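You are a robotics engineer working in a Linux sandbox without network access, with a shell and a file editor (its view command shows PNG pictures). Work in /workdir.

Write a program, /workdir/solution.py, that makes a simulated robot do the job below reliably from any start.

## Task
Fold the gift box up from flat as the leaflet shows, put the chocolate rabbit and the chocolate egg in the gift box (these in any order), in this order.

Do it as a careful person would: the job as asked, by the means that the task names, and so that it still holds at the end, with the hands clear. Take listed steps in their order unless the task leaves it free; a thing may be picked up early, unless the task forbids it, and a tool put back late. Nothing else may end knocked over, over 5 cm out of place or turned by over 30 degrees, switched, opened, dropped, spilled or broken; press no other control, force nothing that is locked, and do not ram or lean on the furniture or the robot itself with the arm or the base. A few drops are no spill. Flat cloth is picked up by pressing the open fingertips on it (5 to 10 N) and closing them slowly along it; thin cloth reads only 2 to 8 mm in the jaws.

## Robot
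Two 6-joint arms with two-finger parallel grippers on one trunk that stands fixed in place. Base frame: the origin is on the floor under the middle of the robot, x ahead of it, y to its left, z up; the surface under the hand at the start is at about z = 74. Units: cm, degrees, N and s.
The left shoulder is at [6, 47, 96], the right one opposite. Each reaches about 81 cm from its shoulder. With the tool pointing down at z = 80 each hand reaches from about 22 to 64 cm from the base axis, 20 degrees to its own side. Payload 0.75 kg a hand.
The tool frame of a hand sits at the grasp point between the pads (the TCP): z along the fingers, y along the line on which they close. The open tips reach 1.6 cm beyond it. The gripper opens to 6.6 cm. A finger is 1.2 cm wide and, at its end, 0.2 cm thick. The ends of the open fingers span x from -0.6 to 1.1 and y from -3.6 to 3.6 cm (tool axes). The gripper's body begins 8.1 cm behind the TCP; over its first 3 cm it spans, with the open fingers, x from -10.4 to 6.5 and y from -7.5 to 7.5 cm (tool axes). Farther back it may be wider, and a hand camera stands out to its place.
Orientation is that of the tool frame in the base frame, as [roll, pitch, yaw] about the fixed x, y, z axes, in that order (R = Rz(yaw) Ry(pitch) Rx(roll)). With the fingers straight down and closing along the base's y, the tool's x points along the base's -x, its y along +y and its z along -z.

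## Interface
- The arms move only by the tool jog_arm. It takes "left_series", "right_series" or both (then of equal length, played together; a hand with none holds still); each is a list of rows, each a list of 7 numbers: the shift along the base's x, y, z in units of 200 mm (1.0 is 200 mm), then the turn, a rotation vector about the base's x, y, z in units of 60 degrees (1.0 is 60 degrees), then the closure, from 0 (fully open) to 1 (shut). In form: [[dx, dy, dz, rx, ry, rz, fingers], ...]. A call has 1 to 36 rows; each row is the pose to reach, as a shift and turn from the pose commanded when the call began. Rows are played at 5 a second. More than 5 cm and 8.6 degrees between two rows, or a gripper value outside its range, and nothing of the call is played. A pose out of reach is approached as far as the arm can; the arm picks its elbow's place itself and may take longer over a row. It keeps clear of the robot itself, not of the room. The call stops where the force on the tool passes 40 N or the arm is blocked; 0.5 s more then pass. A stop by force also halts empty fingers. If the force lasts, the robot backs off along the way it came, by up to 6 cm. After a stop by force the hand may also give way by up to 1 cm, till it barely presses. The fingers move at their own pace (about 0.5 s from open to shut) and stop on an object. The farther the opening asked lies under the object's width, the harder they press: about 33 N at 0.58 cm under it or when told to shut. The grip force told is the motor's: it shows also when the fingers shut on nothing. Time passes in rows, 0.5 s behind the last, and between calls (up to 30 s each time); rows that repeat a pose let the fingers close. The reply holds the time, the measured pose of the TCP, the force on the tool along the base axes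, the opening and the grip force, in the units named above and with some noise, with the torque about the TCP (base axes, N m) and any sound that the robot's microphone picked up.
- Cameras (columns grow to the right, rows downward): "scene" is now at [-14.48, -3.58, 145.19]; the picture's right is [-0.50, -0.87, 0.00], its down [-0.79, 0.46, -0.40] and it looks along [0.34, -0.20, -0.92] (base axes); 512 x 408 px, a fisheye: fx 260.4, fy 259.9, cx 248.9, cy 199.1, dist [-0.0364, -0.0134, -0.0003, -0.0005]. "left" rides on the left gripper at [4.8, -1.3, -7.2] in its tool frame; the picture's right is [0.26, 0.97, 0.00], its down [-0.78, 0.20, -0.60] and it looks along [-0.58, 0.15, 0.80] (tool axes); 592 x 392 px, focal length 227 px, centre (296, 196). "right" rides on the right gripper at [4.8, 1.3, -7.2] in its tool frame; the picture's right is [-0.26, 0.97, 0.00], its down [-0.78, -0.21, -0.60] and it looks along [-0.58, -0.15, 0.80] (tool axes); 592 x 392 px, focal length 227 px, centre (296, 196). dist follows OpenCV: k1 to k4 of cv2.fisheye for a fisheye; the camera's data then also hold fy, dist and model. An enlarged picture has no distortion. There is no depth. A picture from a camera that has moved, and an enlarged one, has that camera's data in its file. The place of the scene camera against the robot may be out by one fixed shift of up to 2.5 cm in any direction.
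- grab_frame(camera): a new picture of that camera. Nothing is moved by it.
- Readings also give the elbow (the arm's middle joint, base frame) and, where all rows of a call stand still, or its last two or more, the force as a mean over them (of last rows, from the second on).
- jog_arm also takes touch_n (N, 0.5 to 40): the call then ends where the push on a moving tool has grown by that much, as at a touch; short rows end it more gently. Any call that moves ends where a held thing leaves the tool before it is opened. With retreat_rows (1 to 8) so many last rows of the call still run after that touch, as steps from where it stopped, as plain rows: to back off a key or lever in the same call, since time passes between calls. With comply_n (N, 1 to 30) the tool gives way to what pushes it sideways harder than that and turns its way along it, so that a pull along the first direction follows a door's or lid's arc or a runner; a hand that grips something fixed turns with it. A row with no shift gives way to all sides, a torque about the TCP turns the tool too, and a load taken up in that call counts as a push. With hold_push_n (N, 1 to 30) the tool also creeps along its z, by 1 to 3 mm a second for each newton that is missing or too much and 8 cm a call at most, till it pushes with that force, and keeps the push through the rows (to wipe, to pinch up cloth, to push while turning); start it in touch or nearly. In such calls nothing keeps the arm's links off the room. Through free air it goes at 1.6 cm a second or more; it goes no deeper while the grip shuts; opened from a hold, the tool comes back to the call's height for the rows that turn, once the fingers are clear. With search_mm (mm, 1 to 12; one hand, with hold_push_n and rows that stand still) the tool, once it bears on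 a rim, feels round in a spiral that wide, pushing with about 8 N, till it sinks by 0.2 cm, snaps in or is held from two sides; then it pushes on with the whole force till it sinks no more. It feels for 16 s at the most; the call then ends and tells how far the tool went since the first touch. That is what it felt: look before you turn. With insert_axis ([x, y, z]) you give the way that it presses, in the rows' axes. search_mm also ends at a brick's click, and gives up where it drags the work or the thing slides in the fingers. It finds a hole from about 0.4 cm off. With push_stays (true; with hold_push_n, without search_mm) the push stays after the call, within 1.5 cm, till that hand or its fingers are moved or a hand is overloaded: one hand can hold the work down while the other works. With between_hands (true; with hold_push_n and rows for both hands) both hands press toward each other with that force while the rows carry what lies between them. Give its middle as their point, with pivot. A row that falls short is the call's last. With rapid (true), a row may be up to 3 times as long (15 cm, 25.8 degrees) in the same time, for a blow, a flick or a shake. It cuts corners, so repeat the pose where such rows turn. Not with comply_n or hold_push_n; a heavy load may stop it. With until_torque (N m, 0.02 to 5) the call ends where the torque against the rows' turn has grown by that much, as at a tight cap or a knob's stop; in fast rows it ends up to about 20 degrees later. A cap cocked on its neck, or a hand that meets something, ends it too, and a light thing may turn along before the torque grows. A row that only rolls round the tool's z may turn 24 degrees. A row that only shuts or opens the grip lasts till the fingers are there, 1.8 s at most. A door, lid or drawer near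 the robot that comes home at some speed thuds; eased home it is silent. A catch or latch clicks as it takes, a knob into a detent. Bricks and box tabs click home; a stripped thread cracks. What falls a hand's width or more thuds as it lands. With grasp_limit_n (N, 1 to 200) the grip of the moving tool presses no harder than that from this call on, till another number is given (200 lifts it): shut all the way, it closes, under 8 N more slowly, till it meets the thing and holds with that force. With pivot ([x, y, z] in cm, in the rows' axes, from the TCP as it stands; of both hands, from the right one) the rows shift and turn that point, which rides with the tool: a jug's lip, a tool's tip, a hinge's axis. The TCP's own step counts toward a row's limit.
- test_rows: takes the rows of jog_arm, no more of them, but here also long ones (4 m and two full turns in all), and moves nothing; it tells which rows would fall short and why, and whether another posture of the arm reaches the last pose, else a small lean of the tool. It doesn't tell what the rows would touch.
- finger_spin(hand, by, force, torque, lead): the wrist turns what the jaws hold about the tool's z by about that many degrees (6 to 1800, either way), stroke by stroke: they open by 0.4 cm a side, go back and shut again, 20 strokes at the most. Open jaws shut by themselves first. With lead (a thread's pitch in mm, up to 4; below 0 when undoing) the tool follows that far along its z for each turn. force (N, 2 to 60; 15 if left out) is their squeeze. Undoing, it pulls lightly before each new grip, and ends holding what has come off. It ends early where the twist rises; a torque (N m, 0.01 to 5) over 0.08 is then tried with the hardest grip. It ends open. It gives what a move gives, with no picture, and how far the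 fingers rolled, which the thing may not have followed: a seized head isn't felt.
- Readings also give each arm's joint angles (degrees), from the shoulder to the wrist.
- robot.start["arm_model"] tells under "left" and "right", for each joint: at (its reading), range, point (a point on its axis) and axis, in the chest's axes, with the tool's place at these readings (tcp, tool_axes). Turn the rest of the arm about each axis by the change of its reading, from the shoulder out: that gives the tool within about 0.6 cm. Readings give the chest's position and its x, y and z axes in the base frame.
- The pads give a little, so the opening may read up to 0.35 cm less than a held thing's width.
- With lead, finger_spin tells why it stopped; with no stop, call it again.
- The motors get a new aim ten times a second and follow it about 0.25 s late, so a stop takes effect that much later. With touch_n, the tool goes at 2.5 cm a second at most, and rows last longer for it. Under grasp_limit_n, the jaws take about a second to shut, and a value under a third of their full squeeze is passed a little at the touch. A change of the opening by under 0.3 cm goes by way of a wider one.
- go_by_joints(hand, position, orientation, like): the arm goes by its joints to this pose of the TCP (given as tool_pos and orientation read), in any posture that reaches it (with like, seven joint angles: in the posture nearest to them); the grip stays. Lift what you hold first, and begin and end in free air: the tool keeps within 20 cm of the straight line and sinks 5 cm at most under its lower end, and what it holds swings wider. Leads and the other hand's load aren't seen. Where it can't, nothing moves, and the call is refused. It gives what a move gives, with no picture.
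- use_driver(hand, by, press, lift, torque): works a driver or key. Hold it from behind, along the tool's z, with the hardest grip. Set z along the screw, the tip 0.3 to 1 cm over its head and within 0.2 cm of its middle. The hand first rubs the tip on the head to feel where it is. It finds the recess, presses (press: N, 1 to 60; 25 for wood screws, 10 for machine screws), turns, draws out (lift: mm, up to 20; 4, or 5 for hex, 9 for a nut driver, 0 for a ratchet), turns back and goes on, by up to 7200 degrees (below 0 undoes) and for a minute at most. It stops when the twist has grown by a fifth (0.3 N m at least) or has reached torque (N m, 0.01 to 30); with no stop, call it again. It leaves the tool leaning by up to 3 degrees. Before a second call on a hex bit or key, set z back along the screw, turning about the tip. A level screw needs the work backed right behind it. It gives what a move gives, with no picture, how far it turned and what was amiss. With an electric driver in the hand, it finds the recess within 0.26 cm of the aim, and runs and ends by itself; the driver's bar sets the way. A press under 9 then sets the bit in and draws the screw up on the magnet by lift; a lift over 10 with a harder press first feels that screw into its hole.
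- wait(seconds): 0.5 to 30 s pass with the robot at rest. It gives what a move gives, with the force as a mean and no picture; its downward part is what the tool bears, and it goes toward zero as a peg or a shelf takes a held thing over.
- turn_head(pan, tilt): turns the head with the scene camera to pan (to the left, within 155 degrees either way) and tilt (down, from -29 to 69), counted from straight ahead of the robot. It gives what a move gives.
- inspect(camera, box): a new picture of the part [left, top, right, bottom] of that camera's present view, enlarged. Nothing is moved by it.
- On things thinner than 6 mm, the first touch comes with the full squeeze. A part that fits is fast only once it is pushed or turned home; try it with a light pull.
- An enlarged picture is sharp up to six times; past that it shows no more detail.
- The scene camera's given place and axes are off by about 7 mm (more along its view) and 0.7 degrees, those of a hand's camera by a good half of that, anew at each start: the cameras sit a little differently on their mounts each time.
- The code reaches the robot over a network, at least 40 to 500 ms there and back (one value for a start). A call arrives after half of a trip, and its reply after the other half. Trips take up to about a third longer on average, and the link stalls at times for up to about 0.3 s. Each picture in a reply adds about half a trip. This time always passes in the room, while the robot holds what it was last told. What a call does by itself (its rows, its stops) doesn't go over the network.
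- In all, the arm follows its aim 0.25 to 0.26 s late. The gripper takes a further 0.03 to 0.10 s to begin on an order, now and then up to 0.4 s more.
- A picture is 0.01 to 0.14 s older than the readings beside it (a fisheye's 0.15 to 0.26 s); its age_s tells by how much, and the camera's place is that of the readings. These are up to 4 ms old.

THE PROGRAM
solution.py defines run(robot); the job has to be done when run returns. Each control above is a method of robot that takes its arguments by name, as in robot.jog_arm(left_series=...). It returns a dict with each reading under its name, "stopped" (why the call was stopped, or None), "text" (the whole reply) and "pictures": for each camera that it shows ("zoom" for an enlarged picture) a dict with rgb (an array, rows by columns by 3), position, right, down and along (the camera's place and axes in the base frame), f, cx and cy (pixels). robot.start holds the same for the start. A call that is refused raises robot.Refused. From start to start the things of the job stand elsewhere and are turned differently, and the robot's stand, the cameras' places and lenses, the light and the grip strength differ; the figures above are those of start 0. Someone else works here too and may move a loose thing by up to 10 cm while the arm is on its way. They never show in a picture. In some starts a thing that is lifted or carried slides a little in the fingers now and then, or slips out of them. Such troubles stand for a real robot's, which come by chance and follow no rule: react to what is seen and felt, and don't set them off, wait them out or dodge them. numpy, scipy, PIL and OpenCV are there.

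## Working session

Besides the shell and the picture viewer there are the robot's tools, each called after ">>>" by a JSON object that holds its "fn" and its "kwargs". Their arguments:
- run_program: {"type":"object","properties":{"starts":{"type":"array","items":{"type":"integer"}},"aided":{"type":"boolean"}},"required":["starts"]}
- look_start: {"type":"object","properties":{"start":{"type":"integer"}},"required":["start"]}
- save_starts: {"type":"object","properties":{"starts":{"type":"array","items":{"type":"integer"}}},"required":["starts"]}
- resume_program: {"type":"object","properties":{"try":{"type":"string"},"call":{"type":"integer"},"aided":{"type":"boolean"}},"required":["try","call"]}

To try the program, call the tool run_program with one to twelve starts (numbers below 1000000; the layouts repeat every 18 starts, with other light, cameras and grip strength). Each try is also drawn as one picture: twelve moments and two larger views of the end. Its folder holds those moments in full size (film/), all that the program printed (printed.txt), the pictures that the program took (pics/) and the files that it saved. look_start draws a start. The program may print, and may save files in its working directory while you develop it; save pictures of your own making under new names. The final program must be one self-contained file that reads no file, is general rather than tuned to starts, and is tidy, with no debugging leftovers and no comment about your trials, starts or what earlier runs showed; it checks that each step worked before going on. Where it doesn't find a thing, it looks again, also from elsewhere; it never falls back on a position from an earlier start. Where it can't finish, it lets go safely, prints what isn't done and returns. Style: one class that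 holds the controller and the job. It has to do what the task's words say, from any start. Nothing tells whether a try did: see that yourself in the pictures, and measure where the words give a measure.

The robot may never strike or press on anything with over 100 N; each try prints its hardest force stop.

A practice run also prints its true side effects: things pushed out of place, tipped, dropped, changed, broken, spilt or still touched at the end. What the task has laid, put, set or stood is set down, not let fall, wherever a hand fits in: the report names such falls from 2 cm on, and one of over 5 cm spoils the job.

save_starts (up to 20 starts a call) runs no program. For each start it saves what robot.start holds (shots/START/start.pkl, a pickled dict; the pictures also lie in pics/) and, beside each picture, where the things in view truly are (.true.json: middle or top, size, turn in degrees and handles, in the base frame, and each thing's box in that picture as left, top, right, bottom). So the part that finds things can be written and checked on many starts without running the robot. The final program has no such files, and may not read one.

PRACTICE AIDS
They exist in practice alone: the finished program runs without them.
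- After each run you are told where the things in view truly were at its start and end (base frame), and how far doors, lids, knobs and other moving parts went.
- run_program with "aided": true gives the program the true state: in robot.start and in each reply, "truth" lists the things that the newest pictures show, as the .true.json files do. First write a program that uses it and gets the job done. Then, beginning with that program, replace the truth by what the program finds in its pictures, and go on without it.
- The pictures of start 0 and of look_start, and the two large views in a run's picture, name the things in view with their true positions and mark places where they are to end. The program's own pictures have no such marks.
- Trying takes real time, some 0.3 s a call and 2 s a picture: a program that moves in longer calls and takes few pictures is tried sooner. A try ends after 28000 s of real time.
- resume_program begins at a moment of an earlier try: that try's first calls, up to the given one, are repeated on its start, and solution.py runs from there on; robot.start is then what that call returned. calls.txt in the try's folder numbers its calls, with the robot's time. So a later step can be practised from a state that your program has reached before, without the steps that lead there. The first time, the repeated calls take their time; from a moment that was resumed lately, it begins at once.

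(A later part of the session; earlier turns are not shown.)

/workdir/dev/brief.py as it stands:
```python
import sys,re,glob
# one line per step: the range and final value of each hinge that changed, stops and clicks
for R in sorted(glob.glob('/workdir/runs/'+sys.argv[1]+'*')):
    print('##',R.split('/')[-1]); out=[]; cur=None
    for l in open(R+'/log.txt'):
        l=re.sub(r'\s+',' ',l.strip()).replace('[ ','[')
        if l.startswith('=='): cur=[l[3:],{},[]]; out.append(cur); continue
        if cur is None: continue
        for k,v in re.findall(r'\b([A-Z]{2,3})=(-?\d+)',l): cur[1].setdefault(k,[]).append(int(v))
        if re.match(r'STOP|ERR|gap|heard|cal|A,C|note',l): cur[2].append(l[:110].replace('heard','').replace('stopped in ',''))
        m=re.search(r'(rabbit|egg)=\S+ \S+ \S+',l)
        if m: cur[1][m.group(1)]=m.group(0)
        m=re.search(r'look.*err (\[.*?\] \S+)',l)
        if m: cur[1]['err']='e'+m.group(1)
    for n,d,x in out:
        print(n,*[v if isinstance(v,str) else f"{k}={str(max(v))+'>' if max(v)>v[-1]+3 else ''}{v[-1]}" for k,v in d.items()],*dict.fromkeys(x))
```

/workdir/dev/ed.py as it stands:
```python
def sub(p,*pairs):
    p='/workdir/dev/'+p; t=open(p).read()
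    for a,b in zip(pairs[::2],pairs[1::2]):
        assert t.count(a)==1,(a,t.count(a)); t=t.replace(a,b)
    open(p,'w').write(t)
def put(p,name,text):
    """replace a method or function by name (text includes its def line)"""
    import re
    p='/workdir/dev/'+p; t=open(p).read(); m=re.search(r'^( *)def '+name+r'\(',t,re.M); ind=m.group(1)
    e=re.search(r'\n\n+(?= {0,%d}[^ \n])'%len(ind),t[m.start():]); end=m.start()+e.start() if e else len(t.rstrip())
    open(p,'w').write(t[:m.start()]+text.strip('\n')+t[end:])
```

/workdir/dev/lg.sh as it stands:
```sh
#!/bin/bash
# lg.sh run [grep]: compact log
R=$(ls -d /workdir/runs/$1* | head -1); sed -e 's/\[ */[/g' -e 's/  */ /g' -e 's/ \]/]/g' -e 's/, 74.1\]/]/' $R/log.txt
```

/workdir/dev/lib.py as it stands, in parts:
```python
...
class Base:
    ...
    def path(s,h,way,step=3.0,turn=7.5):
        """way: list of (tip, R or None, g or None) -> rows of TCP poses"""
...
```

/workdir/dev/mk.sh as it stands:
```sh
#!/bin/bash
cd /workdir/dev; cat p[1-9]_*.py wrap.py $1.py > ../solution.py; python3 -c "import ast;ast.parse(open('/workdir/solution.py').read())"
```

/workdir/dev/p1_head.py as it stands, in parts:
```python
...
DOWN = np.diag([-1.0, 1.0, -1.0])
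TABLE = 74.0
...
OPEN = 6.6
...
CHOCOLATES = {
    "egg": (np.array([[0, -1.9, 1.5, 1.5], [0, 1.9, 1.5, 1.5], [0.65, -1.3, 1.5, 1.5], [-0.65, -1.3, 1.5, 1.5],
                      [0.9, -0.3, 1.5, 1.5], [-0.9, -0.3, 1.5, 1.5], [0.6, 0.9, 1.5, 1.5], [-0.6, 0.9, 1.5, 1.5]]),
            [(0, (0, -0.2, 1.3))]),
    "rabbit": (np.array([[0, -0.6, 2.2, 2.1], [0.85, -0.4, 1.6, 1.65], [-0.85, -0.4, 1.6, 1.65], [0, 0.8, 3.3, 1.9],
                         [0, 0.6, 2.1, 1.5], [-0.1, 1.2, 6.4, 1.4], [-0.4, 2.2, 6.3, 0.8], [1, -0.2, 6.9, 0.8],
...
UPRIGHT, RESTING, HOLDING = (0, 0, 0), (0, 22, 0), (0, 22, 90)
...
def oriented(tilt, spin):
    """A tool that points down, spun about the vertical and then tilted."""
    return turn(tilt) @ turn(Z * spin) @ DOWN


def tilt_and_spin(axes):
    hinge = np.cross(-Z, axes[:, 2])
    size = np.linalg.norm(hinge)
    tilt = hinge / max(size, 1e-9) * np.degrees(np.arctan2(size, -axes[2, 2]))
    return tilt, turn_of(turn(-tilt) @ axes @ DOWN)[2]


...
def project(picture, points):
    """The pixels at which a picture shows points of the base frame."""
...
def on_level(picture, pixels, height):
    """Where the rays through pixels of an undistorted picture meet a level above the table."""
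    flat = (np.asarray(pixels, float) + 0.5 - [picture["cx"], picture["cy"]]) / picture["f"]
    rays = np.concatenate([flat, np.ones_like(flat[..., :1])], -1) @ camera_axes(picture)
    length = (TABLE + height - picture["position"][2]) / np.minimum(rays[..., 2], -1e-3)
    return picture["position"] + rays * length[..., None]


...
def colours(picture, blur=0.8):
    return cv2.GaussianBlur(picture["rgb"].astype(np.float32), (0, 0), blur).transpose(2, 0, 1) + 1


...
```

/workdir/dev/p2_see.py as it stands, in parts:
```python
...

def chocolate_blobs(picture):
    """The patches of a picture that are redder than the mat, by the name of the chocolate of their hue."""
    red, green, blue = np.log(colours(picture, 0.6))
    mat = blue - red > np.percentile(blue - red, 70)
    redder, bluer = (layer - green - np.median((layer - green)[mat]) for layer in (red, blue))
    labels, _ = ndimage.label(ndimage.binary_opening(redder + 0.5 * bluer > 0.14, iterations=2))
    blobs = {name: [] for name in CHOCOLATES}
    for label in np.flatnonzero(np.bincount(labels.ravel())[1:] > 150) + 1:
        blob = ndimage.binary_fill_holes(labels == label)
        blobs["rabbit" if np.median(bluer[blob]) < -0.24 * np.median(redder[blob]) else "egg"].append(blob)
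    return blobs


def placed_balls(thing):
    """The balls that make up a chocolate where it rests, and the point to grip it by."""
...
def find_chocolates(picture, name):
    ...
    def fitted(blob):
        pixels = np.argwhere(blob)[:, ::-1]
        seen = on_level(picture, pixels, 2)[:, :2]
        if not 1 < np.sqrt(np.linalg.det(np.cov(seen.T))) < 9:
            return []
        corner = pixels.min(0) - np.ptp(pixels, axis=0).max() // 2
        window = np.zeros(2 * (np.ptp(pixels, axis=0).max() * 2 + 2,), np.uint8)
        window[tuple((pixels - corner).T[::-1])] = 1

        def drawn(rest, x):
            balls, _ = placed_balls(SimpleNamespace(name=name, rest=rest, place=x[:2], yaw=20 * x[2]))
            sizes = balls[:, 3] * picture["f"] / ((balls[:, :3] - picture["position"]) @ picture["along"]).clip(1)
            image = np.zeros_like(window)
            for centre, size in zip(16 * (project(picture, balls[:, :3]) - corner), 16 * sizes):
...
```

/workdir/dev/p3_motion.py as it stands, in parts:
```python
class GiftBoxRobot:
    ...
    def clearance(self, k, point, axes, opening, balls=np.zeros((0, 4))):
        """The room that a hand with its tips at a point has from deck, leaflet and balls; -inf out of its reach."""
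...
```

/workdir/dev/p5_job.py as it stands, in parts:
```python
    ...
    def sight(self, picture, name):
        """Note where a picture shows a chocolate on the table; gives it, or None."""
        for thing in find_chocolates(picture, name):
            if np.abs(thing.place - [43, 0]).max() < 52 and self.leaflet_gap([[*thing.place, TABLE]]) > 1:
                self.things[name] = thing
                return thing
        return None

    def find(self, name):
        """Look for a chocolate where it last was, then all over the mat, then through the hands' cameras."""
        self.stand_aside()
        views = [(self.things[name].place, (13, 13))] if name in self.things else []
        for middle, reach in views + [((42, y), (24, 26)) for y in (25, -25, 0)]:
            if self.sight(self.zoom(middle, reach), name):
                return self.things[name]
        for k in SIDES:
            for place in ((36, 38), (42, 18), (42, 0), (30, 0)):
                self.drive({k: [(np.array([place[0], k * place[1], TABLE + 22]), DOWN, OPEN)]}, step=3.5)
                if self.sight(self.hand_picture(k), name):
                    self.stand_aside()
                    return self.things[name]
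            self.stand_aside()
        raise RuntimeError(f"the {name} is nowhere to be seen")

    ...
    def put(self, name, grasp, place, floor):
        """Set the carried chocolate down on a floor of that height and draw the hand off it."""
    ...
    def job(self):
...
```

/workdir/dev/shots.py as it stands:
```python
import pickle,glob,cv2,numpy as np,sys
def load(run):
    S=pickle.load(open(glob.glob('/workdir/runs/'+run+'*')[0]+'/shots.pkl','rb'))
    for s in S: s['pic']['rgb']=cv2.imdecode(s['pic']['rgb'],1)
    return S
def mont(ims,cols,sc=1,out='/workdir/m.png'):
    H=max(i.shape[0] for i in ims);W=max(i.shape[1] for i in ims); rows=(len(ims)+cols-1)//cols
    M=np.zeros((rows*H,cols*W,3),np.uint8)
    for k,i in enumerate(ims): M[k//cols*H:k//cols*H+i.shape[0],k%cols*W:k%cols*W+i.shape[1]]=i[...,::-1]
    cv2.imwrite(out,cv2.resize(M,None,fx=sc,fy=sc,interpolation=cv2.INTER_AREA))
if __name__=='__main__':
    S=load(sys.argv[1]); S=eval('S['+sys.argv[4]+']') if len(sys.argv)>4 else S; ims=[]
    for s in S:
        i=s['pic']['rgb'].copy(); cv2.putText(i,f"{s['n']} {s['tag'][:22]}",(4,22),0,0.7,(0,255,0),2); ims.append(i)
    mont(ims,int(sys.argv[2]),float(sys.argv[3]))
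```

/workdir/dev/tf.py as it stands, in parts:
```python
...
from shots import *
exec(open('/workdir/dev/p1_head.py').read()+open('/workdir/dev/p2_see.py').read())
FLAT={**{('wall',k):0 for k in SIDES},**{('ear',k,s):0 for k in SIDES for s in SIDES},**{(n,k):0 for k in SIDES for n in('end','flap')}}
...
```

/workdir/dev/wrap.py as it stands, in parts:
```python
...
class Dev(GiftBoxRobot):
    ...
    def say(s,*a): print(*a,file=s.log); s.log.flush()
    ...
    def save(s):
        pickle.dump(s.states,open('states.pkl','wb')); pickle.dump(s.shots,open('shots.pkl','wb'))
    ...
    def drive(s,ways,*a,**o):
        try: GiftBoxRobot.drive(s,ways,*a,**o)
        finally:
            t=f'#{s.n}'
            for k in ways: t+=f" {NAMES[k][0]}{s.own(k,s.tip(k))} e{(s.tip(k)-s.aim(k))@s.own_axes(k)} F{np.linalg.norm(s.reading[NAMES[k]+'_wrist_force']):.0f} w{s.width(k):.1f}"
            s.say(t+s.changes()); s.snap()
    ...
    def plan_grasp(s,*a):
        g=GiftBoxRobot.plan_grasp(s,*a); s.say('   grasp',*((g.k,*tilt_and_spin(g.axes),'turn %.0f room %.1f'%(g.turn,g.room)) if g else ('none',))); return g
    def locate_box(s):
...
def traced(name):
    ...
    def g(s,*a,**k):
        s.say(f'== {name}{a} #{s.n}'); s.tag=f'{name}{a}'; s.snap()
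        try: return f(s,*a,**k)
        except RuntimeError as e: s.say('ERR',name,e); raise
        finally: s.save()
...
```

View /workdir/m.png

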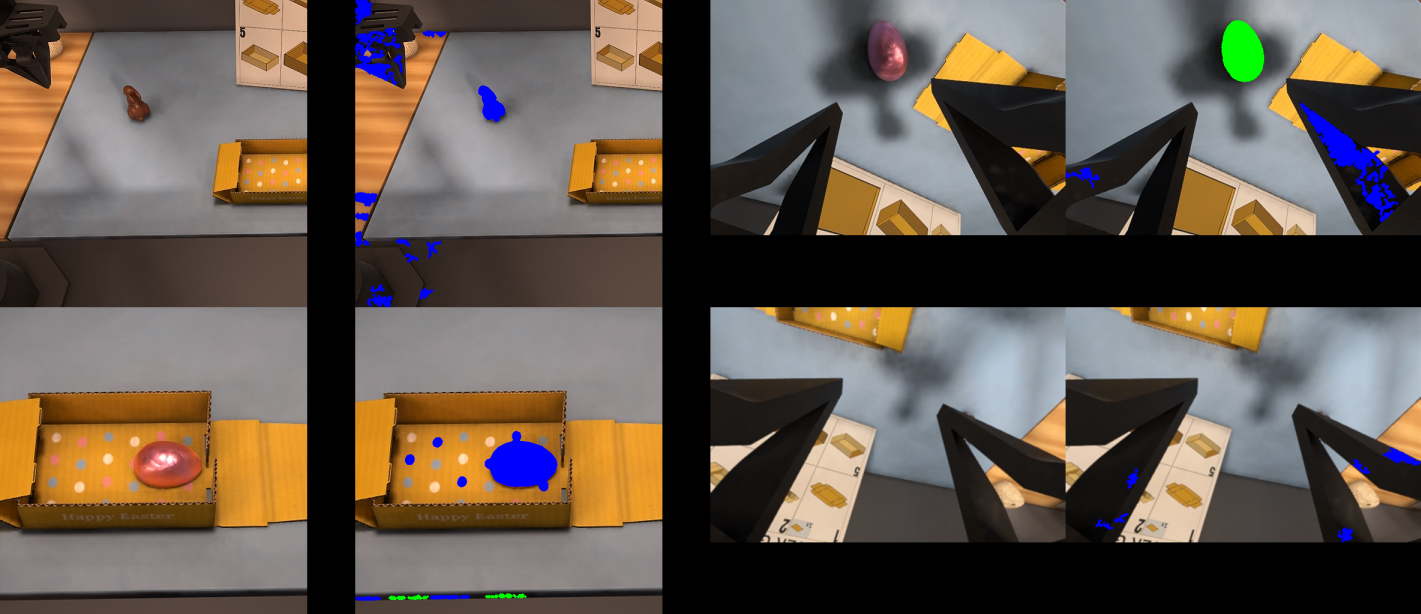

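```bash
cd /workdir; cat > /tmp/ed1.py <<'EOF'
import sys; sys.path.insert(0,'/workdir/dev')
from ed import *
put('p2_see.py','chocolate_blobs','''
def chocolate_blobs(picture):
    """The pixels of each patch of a picture that is redder than the mat, and the chocolate that its hue suggests."""
    red, green, blue = np.log(colours(picture, 0.6))
    mat = blue - red > np.percentile(blue - red, 70)
    redder, bluer = (layer - green - np.median((layer - green)[mat]) for layer in (red, blue))
    labels, _ = ndimage.label(ndimage.binary_opening(redder + 0.5 * bluer > 0.14, iterations=2))
    for label in np.flatnonzero(np.bincount(labels.ravel())[1:] > 150) + 1:
        blob = ndimage.binary_fill_holes(labels == label)
        brown = np.median(bluer[blob]) < -0.24 * np.median(redder[blob])
        yield np.argwhere(blob)[:, ::-1], "rabbit" if brown else "egg"
''')
put('p2_see.py','find_chocolates','''
def fit_chocolate(picture, pixels, name):
    """The rest, place and yaw (of the line to grip along) in which a chocolate covers the given pixels best."""
    span, seen = np.ptp(pixels, axis=0).max(), on_level(picture, pixels, 2)[:, :2].mean(0)
    corner, window = pixels.min(0) - span // 2, np.zeros((2 * span + 2, 2 * span + 2), np.uint8)
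    window[tuple((pixels - corner).T[::-1])] = 1

    def drawn(rest, x):
        balls, _ = placed_balls(SimpleNamespace(name=name, rest=rest, place=x[:2], yaw=20 * x[2]))
        sizes = balls[:, 3] * picture["f"] / ((balls[:, :3] - picture["position"]) @ picture["along"]).clip(1)
        image = np.zeros_like(window)
        for centre, size in zip(16 * (project(picture, balls[:, :3]) - corner), 16 * sizes):
            cv2.circle(image, centre.astype(int).tolist(), int(size), 1, -1, shift=4)
        return image

    def misfit(x, rest):
        image = drawn(rest, x)
        return np.count_nonzero(image ^ window) / np.count_nonzero(image | window)

    starts = []
    for rest, yaw in product(range(len(CHOCOLATES[name][1])), range(0, 360, 20)):
        x = np.r_[seen, yaw / 20]
        shown = np.argwhere(drawn(rest, x))[:, ::-1] + corner
        x[:2] += seen - on_level(picture, shown, 2)[:, :2].mean(0) if len(shown) else 0
        starts.append((misfit(x, rest), rest, x))
    things = []
    for _, rest, x in sorted(starts, key=lambda start: start[0])[:4]:
        fit = minimize(misfit, x, (rest,), "Nelder-Mead",
                       options=dict(initial_simplex=x + 0.4 * np.eye(4, 3, -1), xatol=0.02, fatol=0.002))
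        things.append(SimpleNamespace(name=name, rest=rest, place=fit.x[:2], yaw=20 * fit.x[2], misfit=fit.fun))
    return min(things, key=lambda thing: thing.misfit)


def find_chocolates(picture):
    """The chocolates that a picture seems to show, the best fit first; foil can take on the hue of the card."""
    found = []
    for pixels, hue in chocolate_blobs(picture):
        small, large = np.sqrt(np.linalg.eigvalsh(np.cov(on_level(picture, pixels, 2)[:, :2].T)).clip(0))
        if 0.8 < small < 2.6 and large < 4.5:
            fits = [fit_chocolate(picture, pixels, name) for name in CHOCOLATES]
            found.append(min(fits, key=lambda thing: thing.misfit + 0.06 * (thing.name != hue)))
    return sorted((thing for thing in found if thing.misfit < 0.35), key=lambda thing: thing.misfit)
''')
sub('p5_job.py','''        for thing in find_chocolates(picture, name):
            if np.abs''','''        for thing in find_chocolates(picture):
            if thing.name == name and np.abs''')
EOF
python3 /tmp/ed1.py; cat > dev/tc.py <<'EOF'
import sys,time; sys.path.insert(0,'/workdir/dev')
from shots import *
exec(open('/workdir/dev/p1_head.py').read()+open('/workdir/dev/p2_see.py').read())
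ims=[]
for s in load(sys.argv[1]):
    p=s['pic']
    if len(sys.argv)>2 and not eval(sys.argv[2]): continue
    im=p['rgb'].copy(); o=f"{s['n']} {s['kind']}"; t=time.process_time()
    for px,hue in chocolate_blobs(p):
        a,b=np.sqrt(np.linalg.eigvalsh(np.cov(on_level(p,px,2)[:,:2].T)).clip(0))
        if not(.8<a<2.6 and b<4.5): continue
        F=[fit_chocolate(p,px,n) for n in CHOCOLATES]; th=min(F,key=lambda t:t.misfit+.06*(t.name!=hue))
        o+=f" | {hue[0]} {a:.1f},{b:.1f} {F[0].misfit:.2f}/{F[1].misfit:.2f} {th.name[0]}{th.rest} {np.round(th.place,1)} y{th.yaw%360:.0f}"
        B,g=placed_balls(th); M=B[:,:3]
        for c,rr in zip(project(p,M),B[:,3]*p['f']/((M-p['position'])@p['along'])): cv2.circle(im,(int(c[0]),int(c[1])),int(rr),(0,255,0),1)
    print(o,'%.1fs'%(time.process_time()-t)); ims.append(im)
mont(ims[:20],5,0.5)
EOF
python3 dev/tc.py 074; python3 dev/tc.py 068_start17 "s['n']>28 or s['n'] in (7,8,9)"
```

```text
334 zoom | r 1.1,2.9 0.25/0.36 e0 [92.1 84.3] y98 | r 0.8,1.4 0.73/0.81 e0 [77.  70.6] y302 | r 1.1,3.3 0.35/0.08 r0 [52.8 38.2] y296 1.5s
335 zoom | r 1.0,1.6 0.54/0.67 e0 [ 87.6 -79.6] y240 | r 0.9,1.1 0.67/0.73 e0 [ 81.2 -69.5] y238 | r 1.5,3.1 0.45/0.45 r2 [ 73.  -71.9] y64 | e 1.4,1.8 0.08/0.31 e0 [ 36.1 -20.9] y134 1.7s
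337 zoom | r 0.9,3.0 0.33/0.48 e0 [92.2 84.7] y94 | r 0.8,2.3 0.54/0.63 e0 [80.8 62.4] y10 | r 1.7,2.6 0.39/0.37 r2 [76.2 76.4] y101 | r 1.0,1.6 0.60/0.73 e0 [79.1 70.1] y114 | r 1.1,3.3 0.41/0.38 r0 [65.7 69.7] y100 | r 1.1,3.3 0.35/0.08 r0 [52.8 38.2] y295 2.4s
339 zoom | e 1.4,1.7 0.08/0.32 e0 [ 36.1 -20.9] y133 0.5s
340 zoom 0.1s
342 right | e 1.2,1.6 0.06/0.14 e0 [ 36.1 -20.7] y131 | r 1.3,1.7 0.58/0.69 e0 [ 73. -39.] y204 1.0s
347 zoom 0.3s
350 zoom | r 1.2,2.4 0.44/0.41 r2 [55.1 -9. ] y175 | r 1.6,2.3 0.37/0.37 r1 [51.   4.2] y343 | e 1.2,1.9 0.24/0.41 e0 [40.2  0.1] y17 2.0s
357 zoom | r 1.5,1.7 0.11/0.32 e0 [35.6  0.7] y178 0.7s
358 zoom | r 0.8,2.8 0.43/0.55 e0 [81.5 70.5] y284 | r 1.6,2.7 0.34/0.30 r1 [77.3 77.2] y286 | r 1.2,3.4 0.40/0.35 r1 [66.8 69.6] y323 | r 1.1,3.3 0.35/0.08 r0 [52.8 38.2] y296 | r 1.2,1.5 0.22/0.33 e0 [35.8  1.3] y263 2.2s
359 zoom | r 1.0,2.8 0.34/0.47 e0 [ 91.7 -80.9] y214 | r 1.3,2.9 0.38/0.38 r1 [ 75.4 -63.8] y259 | r 0.9,1.0 0.70/0.73 r0 [ 78.1 -74.8] y20 | r 1.1,1.6 0.24/0.33 e0 [35.5 -0.4] y287 1.8s
360 zoom | r 1.5,1.7 0.11/0.31 e0 [35.6  0.8] y178 0.4s
362 left | r 1.1,3.1 0.59/0.52 r0 [51.2 18.9] y198 | r 1.2,2.7 0.34/0.09 r0 [53.4 39.9] y289 | r 1.5,2.5 0.46/0.46 r2 [70.7 -2.9] y170 1.3s
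364 left | r 1.0,3.9 0.43/0.39 r2 [58.6 70.4] y175 | r 2.5,3.8 0.47/0.41 r1 [155.  -41.9] y303 0.8s
7 zoom | r 1.4,2.7 0.39/0.07 r0 [40.  31.4] y13 | e 0.9,1.9 0.24/0.44 e0 [ 34.5 -40.7] y76 0.7s
8 zoom | r 1.2,1.6 0.59/0.69 e0 [73.6 72.6] y26 | r 1.4,2.7 0.39/0.06 r0 [40.1 31.5] y11 | r 1.2,3.9 0.56/0.47 r2 [36.9 59.6] y24 | r 1.1,2.7 0.37/0.31 r2 [27.9 54.9] y182 1.9s
9 zoom | r 1.0,1.7 0.54/0.69 e0 [ 86.7 -80.5] y242 | e 1.3,1.9 0.13/0.28 e0 [ 34.5 -41. ] y90 0.7s
29 zoom | r 1.4,2.7 0.40/0.07 r0 [39.1 31.6] y11 0.6s
31 left | r 1.5,1.7 0.24/0.11 r0 [39.1 32. ] y11 | r 0.8,3.9 0.65/0.69 r2 [47.1 61.6] y178 | r 1.0,1.3 0.70/0.80 e0 [70.7 56.4] y297 1.2s
33 left | r 1.7,4.5 0.46/0.12 r0 [39.6 32.2] y7 | r 1.7,2.4 0.39/0.48 e0 [16.7 30.6] y5 0.9s
35 left 0.2s
37 left | r 1.2,4.5 0.39/0.13 r0 [39.1 32.6] y11 | e 0.8,1.8 0.71/0.81 e0 [11.6 -6.4] y171 1.0s
39 left 0.3s
41 left | r 1.5,2.5 0.42/0.56 e0 [65.5 52.7] y173 0.5s
43 left | r 1.3,4.4 0.46/0.43 r1 [15.2 52.6] y251 0.6s
45 left 0.2s
47 left | r 1.3,2.1 0.51/0.55 r2 [16.5 14.3] y15 | r 1.4,1.8 0.50/0.63 e0 [24.2 50.9] y333 1.0s
49 left | r 1.1,1.8 0.15/0.08 r0 [39.3 31.9] y11 | r 2.5,3.5 0.59/0.51 r1 [23.  53.8] y355 | r 1.2,2.7 0.41/0.52 e0 [ 5.8 55.8] y29 | r 1.3,4.2 0.55/0.42 r1 [12.7 66.2] y227 | r 1.0,2.6 0.26/0.54 e0 [-12.8  62.7] y228 1.9s
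51 left | r 1.2,1.7 0.16/0.06 r0 [39.2 31.9] y11 | r 0.8,2.4 0.28/0.41 e0 [37.  55.1] y180 0.8s
53 left | r 1.2,1.7 0.13/0.10 r0 [39.2 32.1] y9 | e 1.0,2.5 0.61/0.71 e0 [17.3 -3.6] y20 0.6s
56 zoom | e 1.3,1.9 0.13/0.28 e0 [ 33.4 -40.8] y88 0.5s
58 right | e 1.2,1.7 0.08/0.17 e0 [ 33.7 -41.4] y82 | r 1.3,2.4 0.54/0.65 e0 [ 52.6 -89.8] y340 | r 1.0,3.4 0.47/0.58 e0 [ 58.9 -98.9] y18 | r 0.9,3.1 0.47/0.64 e0 [  61.4 -107.9] y65 1.1s
60 right | e 1.7,1.9 0.11/0.26 e0 [ 34.5 -41.6] y79 | r 1.2,1.8 0.61/0.74 e0 [ 12.2 -56.2] y314 0.7s
62 right | e 1.5,2.1 0.11/0.27 e0 [ 34.6 -41.4] y84 0.5s
64 right | e 1.6,1.8 0.10/0.29 e0 [ 33.5 -41.7] y84 0.5s
66 right | r 1.2,1.7 0.46/0.58 e0 [ 12.5 -52.2] y166 | e 1.3,2.0 0.09/0.27 e0 [ 33.9 -41.9] y81 | r 1.1,2.6 0.44/0.59 e0 [ 12.8 -30.3] y345 | r 1.2,4.3 0.40/0.53 e0 [14.  1.] y152 1.6s
68 right | e 1.2,1.7 0.14/0.13 e0 [ 33.9 -41.9] y76 0.4s
70 right | e 1.2,1.7 0.08/0.11 e0 [ 33.8 -41.4] y83 | r 0.9,2.4 0.47/0.60 e0 [ 52.4 -84.9] y195 | r 0.9,1.4 0.63/0.74 e0 [ 57.  -85.2] y216 | r 0.8,1.7 0.49/0.68 e0 [ 58.4 -90.6] y36 | r 1.1,1.7 0.59/0.73 e0 [ 72.5 -83.6] y13 1.8s
72 right | e 1.2,1.6 0.08/0.09 e0 [ 33.9 -41.3] y83 0.5s
```

```bash
cd /workdir; cat > /tmp/ed1.py <<'EOF'
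import sys; sys.path.insert(0,'/workdir/dev')
from ed import *
sub('p2_see.py','''        brown = np.median(bluer[blob]) < -0.24 * np.median(redder[blob])
        yield np.argwhere(blob)[:, ::-1], "rabbit" if brown else "egg"
''','''        distance = np.linalg.norm(on_level(picture, np.argwhere(blob).mean(0)[::-1], 2) - picture["position"])
        cores, count = ndimage.label(ndimage.distance_transform_edt(blob) > 1.4 * picture["f"] / distance)
        parts = [blob]
        if count == 2:  # perhaps both chocolates, side by side
            nearest = cores[tuple(ndimage.distance_transform_edt(cores == 0, return_indices=True)[1])]
            parts += [blob & (nearest == core) for core in (1, 2)]
        for part in parts:
            brown = np.median(bluer[part]) < -0.24 * np.median(redder[part])
            yield np.argwhere(part)[:, ::-1], "rabbit" if brown else "egg"
''','''        small, large = np.sqrt(np.linalg.eigvalsh(np.cov(on_level(picture, pixels, 2)[:, :2].T)).clip(0))
        if 0.8 < small < 2.6 and large < 4.5:
''','''        seen = on_level(picture, pixels, 2)[:, :2]
        small, large = np.sqrt(np.linalg.eigvalsh(np.cov(seen.T)).clip(0))
        if 0.8 < small < 2.6 and large < 6.5 and np.all(np.abs(seen.mean(0) - (45, 0)) < (30, 57)):
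''')
sub('p5_job.py','np.abs(thing.place - [43, 0]).max() < 52 and ','',
'''            for place in ((36, 38), (42, 18), (42, 0), (30, 0)):
                self.drive({k: [(np.array([place[0], k * place[1], TABLE + 22]), DOWN, OPEN)]}, step=3.5)
                if self.sight''','''            for x, y in ((36, 38), (40, 22), (40, 6), (30, 6)):
                view = np.array([x, k * y, TABLE + 16]), oriented(-X * k * RESTING[1], 0), OPEN
                if self.clearance(k, *view) < 1:
                    continue
                self.drive({k: [view]}, step=3.5)
                if self.sight''')
sub('wrap.py',"s.say(f'== {name}{a} #{s.n}'); s.tag=f'{name}{a}'","b=[x for x in a if isinstance(x,(str,int,list,tuple))]; s.tag=f'{name}{b}'; s.say(f'== {s.tag} #{s.n}')",
"*((g.k,*tilt_and_spin(g.axes),'turn","*((g.k,tilt_and_spin(g.axes)[0][:2],'spin %.0f'%tilt_and_spin(g.axes)[1],'turn")
EOF
python3 /tmp/ed1.py; cat > dev/e14.py <<'EOF'
def run(robot):
    s=Dev(robot)
    try: s.job()
    finally: s.save()
EOF
dev/mk.sh e14
```

```text
(no output)
```

>>> {"fn": "run_program", "kwargs": {"starts": [1,3,8,12], "aided": true}}

```text
start 1: the program ran to its end; ended at 843 s after 490 calls; force stops 0; side effects: none; picture: runs/075_start1/film.png
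truly, at the start (base frame, cm): gift box middle [39.6, 1.8, 74.1], turned 60.0 degrees; chocolate rabbit middle [37.4, 25.4, 77.9], turned 37.0 degrees; gift box inside top [39.2, 2.0, 74.3], turned 60.0 degrees; chocolate egg middle [33.3, -31.7, 75.5], turned 71.0 degrees; gift box left wall top middle [32.3, -10.7, 74.1], turned to 0.0 degrees (shut 90.0, open 0.0); gift box left inner wall middle [31.0, -13.0, 74.1], turned to 0.0 degrees (shut 90.0, open 0.0); gift box left outer wall middle [33.7, -8.3, 74.1], turned to 0.0 degrees (shut 90.0, open 0.0); gift box left front ear middle [41.0, -12.5, 74.1], turned to 0.0 degrees (shut 90.0, open 0.0); gift box back wall middle [32.2, 6.1, 74.1], turned to 0.0 degrees (shut 90.0, open 0.0); gift box right back ear middle [38.2, 16.2, 74.1], turned to 0.0 degrees (shut 90.0, open 0.0); gift box left back ear middle [26.4, -4.1, 74.1], turned to 0.0 degrees (shut 90.0, open 0.0); gift box right outer wall middle [45.5, 12.0, 74.1], turned to 0.0 degrees (shut 90.0, open 0.0); gift box right wall top middle [46.9, 14.4, 74.1], turned to 0.0 degrees (shut 90.0, open 0.0); gift box front wall middle [47.0, -2.5, 74.1], turned to 0.0 degrees (shut 90.0, open 0.0); gift box right inner wall middle [48.2, 16.7, 74.1], turned to 0.0 degrees (shut 90.0, open 0.0); gift box right front ear middle [52.7, 7.7, 74.1], turned to 0.0 degrees (shut 90.0, open 0.0)
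truly, at the end (base frame, cm): gift box middle [35.6, 3.2, 74.1], turned 91.0 degrees; chocolate rabbit middle [35.7, 7.5, 78.2], turned -7.0 degrees; gift box inside top [35.2, 3.2, 74.3], turned 91.0 degrees; chocolate egg middle [35.3, 0.1, 75.8], turned 92.0 degrees; gift box right wall top middle [35.5, 12.2, 79.0], turned to 83.8 degrees (shut 90.0, open 0.0); gift box right outer wall middle [35.5, 12.5, 76.6], turned to 89.4 degrees (shut 90.0, open 0.0); gift box right back ear middle [31.8, 12.1, 76.6], turned to 89.5 degrees (shut 90.0, open 0.0); gift box right inner wall middle [35.5, 11.8, 76.7], turned to 95.3 degrees (shut 90.0, open 0.0); gift box left wall top middle [35.7, -5.9, 79.0], turned to 84.0 degrees (shut 90.0, open 0.0); gift box left outer wall middle [35.7, -6.2, 76.6], turned to 89.4 degrees (shut 90.0, open 0.0); gift box left back ear middle [32.1, -5.9, 76.6], turned to 89.5 degrees (shut 90.0, open 0.0); gift box left inner wall middle [35.7, -5.5, 76.7], turned to 95.1 degrees (shut 90.0, open 0.0)
truly, parts that move: gift box left wall top turns from 90 (shut) to 0 (open) degrees: 0 at the start, 0 to 134.5 on the way, 84 at the end; gift box left inner wall turns from 90 (shut) to 0 (open) degrees: 0 at the start, 0 to 109.8 on the way, 95.1 at the end; gift box left outer wall turns from 90 (shut) to 0 (open) degrees: 0 at the start, -0.1 to 90.2 on the way, 89.4 at the end; gift box left front ear turns from 90 (shut) to 0 (open) degrees: 0 at the start, -33 to 164.9 on the way, 89.5 at the end; gift box back wall turns from 90 (shut) to 0 (open) degrees: 0 at the start, 0 to 142.9 on the way, 86.2 at the end; gift box right back ear turns from 90 (shut) to 0 (open) degrees: 0 at the start, -19.2 to 163.2 on the way, 89.5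 at the end; gift box left back ear turns from 90 (shut) to 0 (open) degrees: 0 at the start, -19.2 to 164.4 on the way, 89.5 at the end; gift box right outer wall turns from 90 (shut) to 0 (open) degrees: 0 at the start, -0.1 to 90.8 on the way, 89.4 at the end
trying again: the blank does not slide into place
trying again: stopped in row 3 (right hand): the held thing left the tool; the commanded pose is now the measured one
Done: the box is folded and latched, and both chocolates are in it.

start 3: the program ran to its end; ended at 836 s after 439 calls; force stops 0; side effects: none; picture: runs/075_start3/film.png
truly, at the start (base frame, cm): gift box middle [45.9, 3.8, 74.1], turned -70.0 degrees; chocolate rabbit middle [54.0, 38.2, 77.9], turned -67.0 degrees; gift box inside top [46.2, 3.9, 74.3], turned -70.0 degrees; chocolate egg middle [36.2, -21.5, 75.5], turned -137.0 degrees; gift box left inner wall middle [39.9, 19.9, 74.1], turned to 0.0 degrees (shut 90.0, open 0.0); gift box left wall top middle [40.9, 17.4, 74.1], turned to 0.0 degrees (shut 90.0, open 0.0); gift box left outer wall middle [41.8, 14.8, 74.1], turned to 0.0 degrees (shut 90.0, open 0.0); gift box left front ear middle [33.9, 11.8, 74.1], turned to 0.0 degrees (shut 90.0, open 0.0); gift box left back ear middle [49.7, 17.7, 74.1], turned to 0.0 degrees (shut 90.0, open 0.0); gift box front wall middle [37.8, 0.8, 74.1], turned to 0.0 degrees (shut 90.0, open 0.0); gift box right front ear middle [42.0, -10.1, 74.1], turned to 0.0 degrees (shut 90.0, open 0.0); gift box back wall middle [53.9, 6.8, 74.1], turned to 0.0 degrees (shut 90.0, open 0.0); gift box right outer wall middle [49.9, -7.2, 74.1], turned to 0.0 degrees (shut 90.0, open 0.0); gift box right wall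 top middle [50.9, -9.8, 74.1], turned to 0.0 degrees (shut 90.0, open 0.0); gift box right inner wall middle [51.8, -12.3, 74.1], turned to 0.0 degrees (shut 90.0, open 0.0)
truly, at the end (base frame, cm): gift box middle [35.9, 4.3, 74.1], turned -89.0 degrees; chocolate rabbit middle [35.2, 7.3, 78.2], turned -179.0 degrees; gift box inside top [36.3, 4.3, 74.3], turned -89.0 degrees; chocolate egg middle [36.4, 0.1, 75.8], turned -86.0 degrees; gift box left wall top middle [35.7, 13.3, 79.0], turned to 83.1 degrees (shut 90.0, open 0.0); gift box left outer wall middle [35.7, 13.6, 76.6], turned to 89.4 degrees (shut 90.0, open 0.0); gift box left front ear middle [32.1, 13.2, 76.6], turned to 89.5 degrees (shut 90.0, open 0.0); gift box left inner wall middle [35.7, 12.9, 76.7], turned to 96.0 degrees (shut 90.0, open 0.0); gift box right wall top middle [36.1, -4.7, 79.0], turned to 80.6 degrees (shut 90.0, open 0.0); gift box front wall middle [29.6, 4.1, 76.6], turned to 86.7 degrees (shut 90.0, open 0.0); gift box right outer wall middle [36.1, -5.1, 76.6], turned to 89.4 degrees (shut 90.0, open 0.0); gift box right front ear middle [32.5, -4.8, 76.6], turned to 89.5 degrees (shut 90.0, open 0.0); gift box right inner wall middle [36.1, -4.4, 76.7], turned to 98.4 degrees (shut 90.0, open 0.0); gift box back wall middle [42.2, 4.4, 76.6], turned to 86.4 degrees (shut 90.0, open 0.0)
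truly, parts that move: gift box left inner wall turns from 90 (shut) to 0 (open) degrees: 0 at the start, 0 to 108.2 on the way, 96 at the end; gift box left wall top turns from 90 (shut) to 0 (open) degrees: 0 at the start, 0 to 148.5 on the way, 83.1 at the end; gift box left outer wall turns from 90 (shut) to 0 (open) degrees: 0 at the start, -0.1 to 90.6 on the way, 89.4 at the end; gift box left front ear turns from 90 (shut) to 0 (open) degrees: 0 at the start, -27.9 to 165.2 on the way, 89.5 at the end; gift box left back ear turns from 90 (shut) to 0 (open) degrees: 0 at the start, -52.1 to 163.5 on the way, 89.5 at the end; gift box front wall turns from 90 (shut) to 0 (open) degrees: 0 at the start, 0 to 146.5 on the way, 86.7 at the end; gift box right front ear turns from 90 (shut) to 0 (open) degrees: 0 at the start, -27.9 to 162.4 on the way, 89.5 at the end; gift box back wall turns from 90 (shut) to 0 (open) degrees: 0 at the start, 0 to 152.8 on the way, 86.4 at the end
Done: the box is folded and latched, and both chocolates are in it.

start 8: the program ran to its end; ended at 784 s after 446 calls; force stops 4, the hardest at 40 N; side effects: none; picture: runs/075_start8/film.png
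truly, at the start (base frame, cm): gift box middle [36.4, -4.1, 74.1], turned 53.0 degrees; chocolate rabbit middle [59.9, 17.3, 77.9], turned -30.0 degrees; gift box inside top [36.1, -3.9, 74.3], turned 53.0 degrees; chocolate egg middle [49.3, -38.0, 75.5], turned -99.0 degrees; boxwood ball middle [39.5, 83.0, 78.6], turned -90.0 degrees; boxwood ball middle [44.7, 83.0, 78.6], turned -90.0 degrees; wooden egg middle [30.3, 80.0, 76.4], turned -90.0 degrees; boxwood ball middle [49.9, 83.0, 78.6], turned -90.0 degrees; gift box left front ear middle [36.1, -18.5, 74.1], turned to 0.0 degrees (shut 90.0, open 0.0); wooden carrot middle [39.5, 89.0, 78.5], turned -90.0 degrees; wooden egg middle [30.3, 87.0, 76.4], turned -90.0 degrees; gift box left outer wall middle [29.3, -13.5, 74.1], turned to 0.0 degrees (shut 90.0, open 0.0); wooden carrot middle [44.7, 89.0, 78.5], turned -90.0 degrees; gift box left wall top middle [27.7, -15.7, 74.1], turned to 0.0 degrees (shut 90.0, open 0.0); boxwood ball middle [55.1, 83.0, 78.6], turned -90.0 degrees; gift box left inner wall middle [26.1, -17.8, 74.1], turned to 0.0 degrees (shut 90.0, open 0.0)
truly, at the end (base frame, cm): gift box middle [36.0, -1.5, 74.1], turned 84.0 degrees; chocolate rabbit middle [46.3, 41.6, 77.9], turned -29.0 degrees; gift box inside top [35.6, -1.4, 74.3], turned 84.0 degrees; chocolate egg middle [49.3, -38.0, 75.5], turned -99.0 degrees; gift box left front ear middle [38.9, -10.7, 76.7], turned to 91.1 degrees (shut 90.0, open 0.0); gift box left inner wall middle [34.4, -18.6, 74.2], turned to -0.1 degrees (shut 90.0, open 0.0); gift box left wall top middle [34.6, -15.9, 74.2], turned to 0.5 degrees (shut 90.0, open 0.0); gift box left back ear middle [31.5, -10.1, 76.7], turned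 to 88.9 degrees (shut 90.0, open 0.0); gift box left outer wall middle [34.9, -13.2, 74.2], turned to 0.3 degrees (shut 90.0, open 0.0); gift box right wall top middle [37.2, 10.7, 78.4], turned to 28.5 degrees (shut 90.0, open 0.0); gift box right inner wall middle [37.0, 8.6, 79.7], turned to 73.4 degrees (shut 90.0, open 0.0); gift box right outer wall middle [37.1, 9.2, 76.1], turned to 53.9 degrees (shut 90.0, open 0.0); gift box front wall middle [42.4, -2.1, 76.6], turned to 83.2 degrees (shut 90.0, open 0.0); gift box right back ear middle [33.2, 7.9, 76.7], turned to 88.4 degrees (shut 90.0, open 0.0); gift box back wall middle [29.7, -0.9, 76.6], turned to 84.0 degrees (shut 90.0, open 0.0); gift box right front ear middle [40.6, 7.0, 76.7], turned to 91.5 degrees (shut 90.0, open 0.0)
truly, parts that move: gift box left front ear turns from 90 (shut) to 0 (open) degrees: 0 at the start, -33.3 to 167.2 on the way, 91.1 at the end; gift box left outer wall turns from 90 (shut) to 0 (open) degrees: 0 at the start, -0.1 to 2.4 on the way, 0.3 at the end; gift box left wall top turns from 90 (shut) to 0 (open) degrees: 0 at the start, 0 to 1.4 on the way, 0.5 at the end; gift box left inner wall turns from 90 (shut) to 0 (open) degrees: 0 at the start, -0.1 to 0 on the way, -0.1 at the end; gift box front wall turns from 90 (shut) to 0 (open) degrees: 0 at the start, 0 to 147.9 on the way, 83.2 at the end; gift box right back ear turns from 90 (shut) to 0 (open) degrees: 0 at the start, -31.8 to 160.8 on the way, 88.4 at the end; gift box left back ear turns from 90 (shut) to 0 (open) degrees: 0 at the start, -31.8 to 163.6 on the way, 88.9 at the end; gift box right inner wall turns from 90 (shut) to 0 (open) degrees: 0 at the start, 0 to 151 on the way, 73.4 at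 the end
trying again: stopped in row 3 (left hand): the force on the tool passed its limit at 40 N (the readings are from after the stop); the commanded pose is now the measured one
trying again: stopped in row 1 (left hand): the force on the tool passed its limit at 40 N (the readings are from after the stop); the commanded pose is now the measured one
trying again: stopped in row 6 (left hand): the force on the tool passed its limit at 40 N (the readings are from after the stop); the commanded pose is now the measured one
trying again: stopped in row 4 (right hand): the force on the tool passed its limit at 40 N (the readings are from after the stop); the commanded pose is now the measured one
Stopped: it did not work in 4 tries. Not done: fold and latch the left end; fold and latch the right end; put the egg into the box; put the rabbit into the box.

start 12: the program ran to its end; ended at 554 s after 324 calls; force stops 1, the hardest at 40 N; side effects: none; picture: runs/075_start12/film.png
truly, at the start (base frame, cm): gift box middle [31.0, -7.8, 74.1], turned 45.0 degrees; chocolate rabbit middle [37.8, 23.1, 77.9], turned -14.0 degrees; gift box inside top [30.8, -7.6, 74.3], turned 45.0 degrees; chocolate egg middle [22.0, -33.0, 75.5], turned -137.0 degrees; gift box right back ear middle [33.4, 6.4, 74.1], turned to 0.0 degrees (shut 90.0, open 0.0); gift box right wall top middle [41.3, 2.4, 74.1], turned to 0.0 degrees (shut 90.0, open 0.0); gift box right outer wall middle [39.4, 0.5, 74.1], turned to 0.0 degrees (shut 90.0, open 0.0); gift box right inner wall middle [43.2, 4.3, 74.1], turned to 0.0 degrees (shut 90.0, open 0.0); gift box left front ear middle [28.7, -22.1, 74.1], turned to 0.0 degrees (shut 90.0, open 0.0); gift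 box front wall middle [37.1, -13.9, 74.1], turned to 0.0 degrees (shut 90.0, open 0.0); leaflet middle [58.1, 6.2, 87.3], turned -82.0 degrees; gift box back wall middle [25.0, -1.8, 74.1], turned to 0.0 degrees (shut 90.0, open 0.0); gift box right front ear middle [45.3, -5.6, 74.1], turned to 0.0 degrees (shut 90.0, open 0.0); gift box left outer wall middle [22.7, -16.1, 74.1], turned to 0.0 degrees (shut 90.0, open 0.0); gift box left inner wall middle [18.9, -20.0, 74.1], turned to 0.0 degrees (shut 90.0, open 0.0); glue stick middle [66.8, -53.5, 78.8], turned -70.0 degrees
truly, at the end (base frame, cm): gift box middle [35.2, 5.8, 74.1], turned 97.0 degrees; chocolate rabbit middle [35.7, 41.1, 77.9], turned -14.0 degrees; gift box inside top [34.8, 5.7, 74.3], turned 97.0 degrees; chocolate egg middle [36.3, -31.9, 75.5], turned -139.0 degrees; gift box right inner wall middle [33.2, 22.8, 74.2], turned to -0.0 degrees (shut 90.0, open 0.0); gift box left inner wall middle [37.2, -11.3, 74.2], turned to -0.0 degrees (shut 90.0, open 0.0); gift box right front ear middle [38.0, 14.9, 76.8], turned to 94.8 degrees (shut 90.0, open 0.0); gift box right wall top middle [33.5, 20.2, 74.2], turned to 0.4 degrees (shut 90.0, open 0.0); gift box left wall top middle [36.9, -8.6, 74.2], turned to 0.9 degrees (shut 90.0, open 0.0); gift box right outer wall middle [33.8, 17.4, 74.2], turned to 0.4 degrees (shut 90.0, open 0.0); gift box left back ear middle [29.7, -6.6, 76.4], turned to -10.9 degrees (shut 90.0, open 0.0); gift box right back ear middle [27.0, 16.5, 76.4], turned to -10.9 degrees (shut 90.0, open 0.0); gift box left outer wall middle [36.5, -5.9, 74.2], turned to 0.4 degrees (shut 90.0, open 0.0); gift box left front ear middle [44.4, -4.4, 76.2], turned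 to -34.4 degrees (shut 90.0, open 0.0); gift box front wall middle [41.7, 6.5, 76.5], turned to 81.3 degrees (shut 90.0, open 0.0); gift box back wall middle [28.9, 5.0, 76.6], turned to 85.3 degrees (shut 90.0, open 0.0)
truly, parts that move: gift box right back ear turns from 90 (shut) to 0 (open) degrees: 0 at the start, -25.4 to 0.1 on the way, -10.9 at the end; gift box right wall top turns from 90 (shut) to 0 (open) degrees: 0 at the start, 0 to 1.1 on the way, 0.4 at the end; gift box right outer wall turns from 90 (shut) to 0 (open) degrees: 0 at the start, -0.1 to 2.3 on the way, 0.4 at the end; gift box right inner wall turns from 90 (shut) to 0 (open) degrees: 0 at the start, 0 to 0 on the way, -0 at the end; gift box left front ear turns from 90 (shut) to 0 (open) degrees: 0 at the start, -67.2 to 0.1 on the way, -34.4 at the end; gift box front wall turns from 90 (shut) to 0 (open) degrees: 0 at the start, 0 to 157.2 on the way, 81.3 at the end; gift box back wall turns from 90 (shut) to 0 (open) degrees: 0 at the start, 0 to 145.2 on the way, 85.3 at the end; gift box right front ear turns from 90 (shut) to 0 (open) degrees: 0 at the start, -67.2 to 172 on the way, 94.8 at the end
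trying again: the left hand does not reach that far
trying again: the box has moved
trying again: a hand fell short of its pose
trying again: stopped in row 8 (right hand): the force on the tool passed its limit at 40 N (the readings are from after the stop); the commanded pose is now the measured one
Stopped: it did not work in 4 tries. Not done: fold the ears in; fold and latch the left end; fold and latch the right end; put the egg into the box; put the rabbit into the box.
```

```bash
cd /workdir; mkdir -p bak; cp -r dev bak/dev_075; python3 dev/brief.py 075_start1 | cut -c1-210
```

```text
## 075_start1
survey[] #0 egg=[33.3, -31.7, 75.5]71,0 e[1.7 -0.9] -0.1
calibrate[] #8 e[0.1 0.2] -0.1
park['rabbit'] #33
pick['rabbit'] #35 rabbit=[38.2, 42.0, 78.5]28,32
put['rabbit', 0] #43 rabbit=[38.7, 41.0, 77.9]28,0 e[0.1 0.2] -0.1
drag[] #52 e[0.1 0.1] -0.4
drag[] #64 e[0.1 0.2] 0.4
drag[] #75 e[0.1 0.2] -0.1
drag[] #86 e[0.1 0.2] 0.6
back_off[] #97 e[0.1 0.2] 0.6
drag[] #106 e[0.1 0.1] -0.2
drag[] #117 e[0.1 0.2] 0.1
crease[1] #128 BW=19>8 FW=5>1 LOW=2 e[0.1 0.1] 0.5
drag[] #151 LOW=0 e[0.2 0.2] -0.0
crease[-1] #162 BW=21>12 FW=32>9 e[0.2 0.2] -0.2
raise_wall[-1] #185 BW=140>85 LBE=-7 RBE=-7 e[0.2 0.2] 0.1
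drag[] #209 e[0.1 0.1] 0.3
raise_wall[1] #220 FW=142>88 LFE=-15 RFE=-15 e[0.1 0.2] 0.0
fold_ears[1, [1, -1]] #244 RFE=166>73 FW=79>72 RBE=163>90 BW=94>75 e[0.1 0.2] -0.1
fold_ears[-1, [-1, 1]] #273 FW=83>71 LFE=164>72 LBE=164>90 BW=82>76 e[0.1 0.2] -0.1
right_walls[-1] #302 BW=89>85 FW=89 LBE=100>90 LFE=102>91 e[0.1 0.1] -0.0
curl_flap[1] #324 RIW=14>3 ROW=8>0 RWT=149>90 RFE=96>92 RBE=96>90
lift_end[1] #348 RIW=1 ROW=48>21 RWT=73
roll_end[1] #354 ROW=88 FW=87 RBE=95>90 RFE=99>90 RWT=100>87 RIW=76 STOP row 5 (left hand): the held thing left the tool; the commanded pose is now the measured one
latch[1] #367 RIW=109>96 RWT=83 e[0.2 0.2] 0.2 : click, click
curl_flap[-1] #378 LIW=43>20 LWT=131>79 LOW=11>0 LBE=97>90 LFE=97>91
lift_end[-1] #402 LIW=14 LWT=73>66 LOW=40>17
roll_end[-1] #408 LOW=89 LIW=70 LWT=99>92 LFE=90
latch[-1] #420 LIW=110>95 LWT=84 e[0.2 0.2] 0.0 : click, click
stow['egg'] #433
pick['egg'] #433 egg=[33.9, -31.5, 75.4]75,0 STOP row 3 (right hand): the held thing left the tool; the commanded pose is now the measured one ERR stow row 3 (right hand): the held thing left the tool; the comm
back_off[] #441
stow['egg'] #451
pick['egg'] #451 egg=[35.6, 0.4, 82.5]92,1
put['egg'] #461 egg=[35.3, 0.2, 75.8]92,1
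stow['rabbit'] #472
pick['rabbit'] #472 rabbit=[36.1, 7.6, 84.9]-7,1
put['rabbit'] #482 rabbit=[35.7, 7.5, 78.2]-7,1
## 075_start12
survey[] #0 egg=[22.0, -33.0, 75.5]-137,0 e[-0.1 1.5] 0.7
calibrate[] #8 e[-0.2 -0.4] 0.6
park['egg'] #33
pick['egg'] #35 egg=[36.3, -32.1, 77.2]-139,2
put['egg', 0] #47 egg=[36.4, -31.9, 75.5]-139,1 e[-0.2 -0.4] 0.6
park['rabbit'] #56
pick['rabbit'] #58 rabbit=[36.2, 41.2, 79.8]-14,1
put['rabbit', 0] #66 rabbit=[35.7, 41.1, 77.9]-14,0 e[-0.2 -0.4] 0.6
drag[] #75 e[-0.4 -0.4] 1.0
drag[] #86 e[-0.4 -0.4] 0.4
crease[1] #97 BW=34>9 FW=5>1 LOW=2 ROW=2 e[-0.4 -0.3] 0.6
drag[] #120 LOW=0 ROW=0 e[-0.3 -0.3] 0.3
drag[] #131 e[-0.4 -0.2] 0.4
crease[-1] #142 BW=27>14 FW=33>10 e[-0.4 -0.3] 0.7
raise_wall[-1] #165 BW=142>86 LBE=-11 RBE=-11 e[-0.5 -0.3] 0.7 gap -0.4 gap -0.2
drag[] #189 e[-0.4 -0.4] 1.1
drag[] #200 e[-0.4 -0.4] 1.1
raise_wall[1] #211 FW=146>93 LFE=-3>-35 RFE=-3>-35 e[-0.3 -0.3] 0.9
drag[] #235 e[-0.4 -0.3] 0.6
fold_ears[1, [1, -1]] #246 FW=89>82 RFE=172>95 ERR fold_ears the left hand does not reach that far
back_off[] #263 e[-0.4 -0.3] 0.5
fold_ears[1, [-1]] #272 ERR fold_ears the box has moved
back_off[] #280 e[-0.4 -0.3] 1.1
fold_ears[1, [-1]] #289 ERR fold_ears a hand fell short of its pose
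back_off[] #298 e[-0.3 -0.3] 0.8
fold_ears[1, [-1]] #307 STOP row 8 (right hand): the force on the tool passed its limit at 40 N (the readings are from afte ERR fold_ears row 8 (right hand): the force on the tool passed its limit at 40 N (the 
back_off[] #310 e[-0.4 -0.3] 0.3
back_off[] #318
```

```bash
cd /workdir; dev/lg.sh 075_start1/ | sed -n '/pick\[.rabbit.\] #35/,/== crease/p' | grep -v '^#[0-9]* glance' | cut -c1-160 | awk '/== drag/{n++} n<1 || /look|==|box=/' | head -70; dev/lg.sh 075_start1/ | sed -n '/stow\[.egg.\] #433/,/put\[.egg/p' | cut -c1-160
```

```text
sed: can't read /workdir/runs/075_start1/calls.txt/log.txt: Not a directory
sed: can't read /workdir/runs/075_start1/calls.txt/log.txt: Not a directory
```

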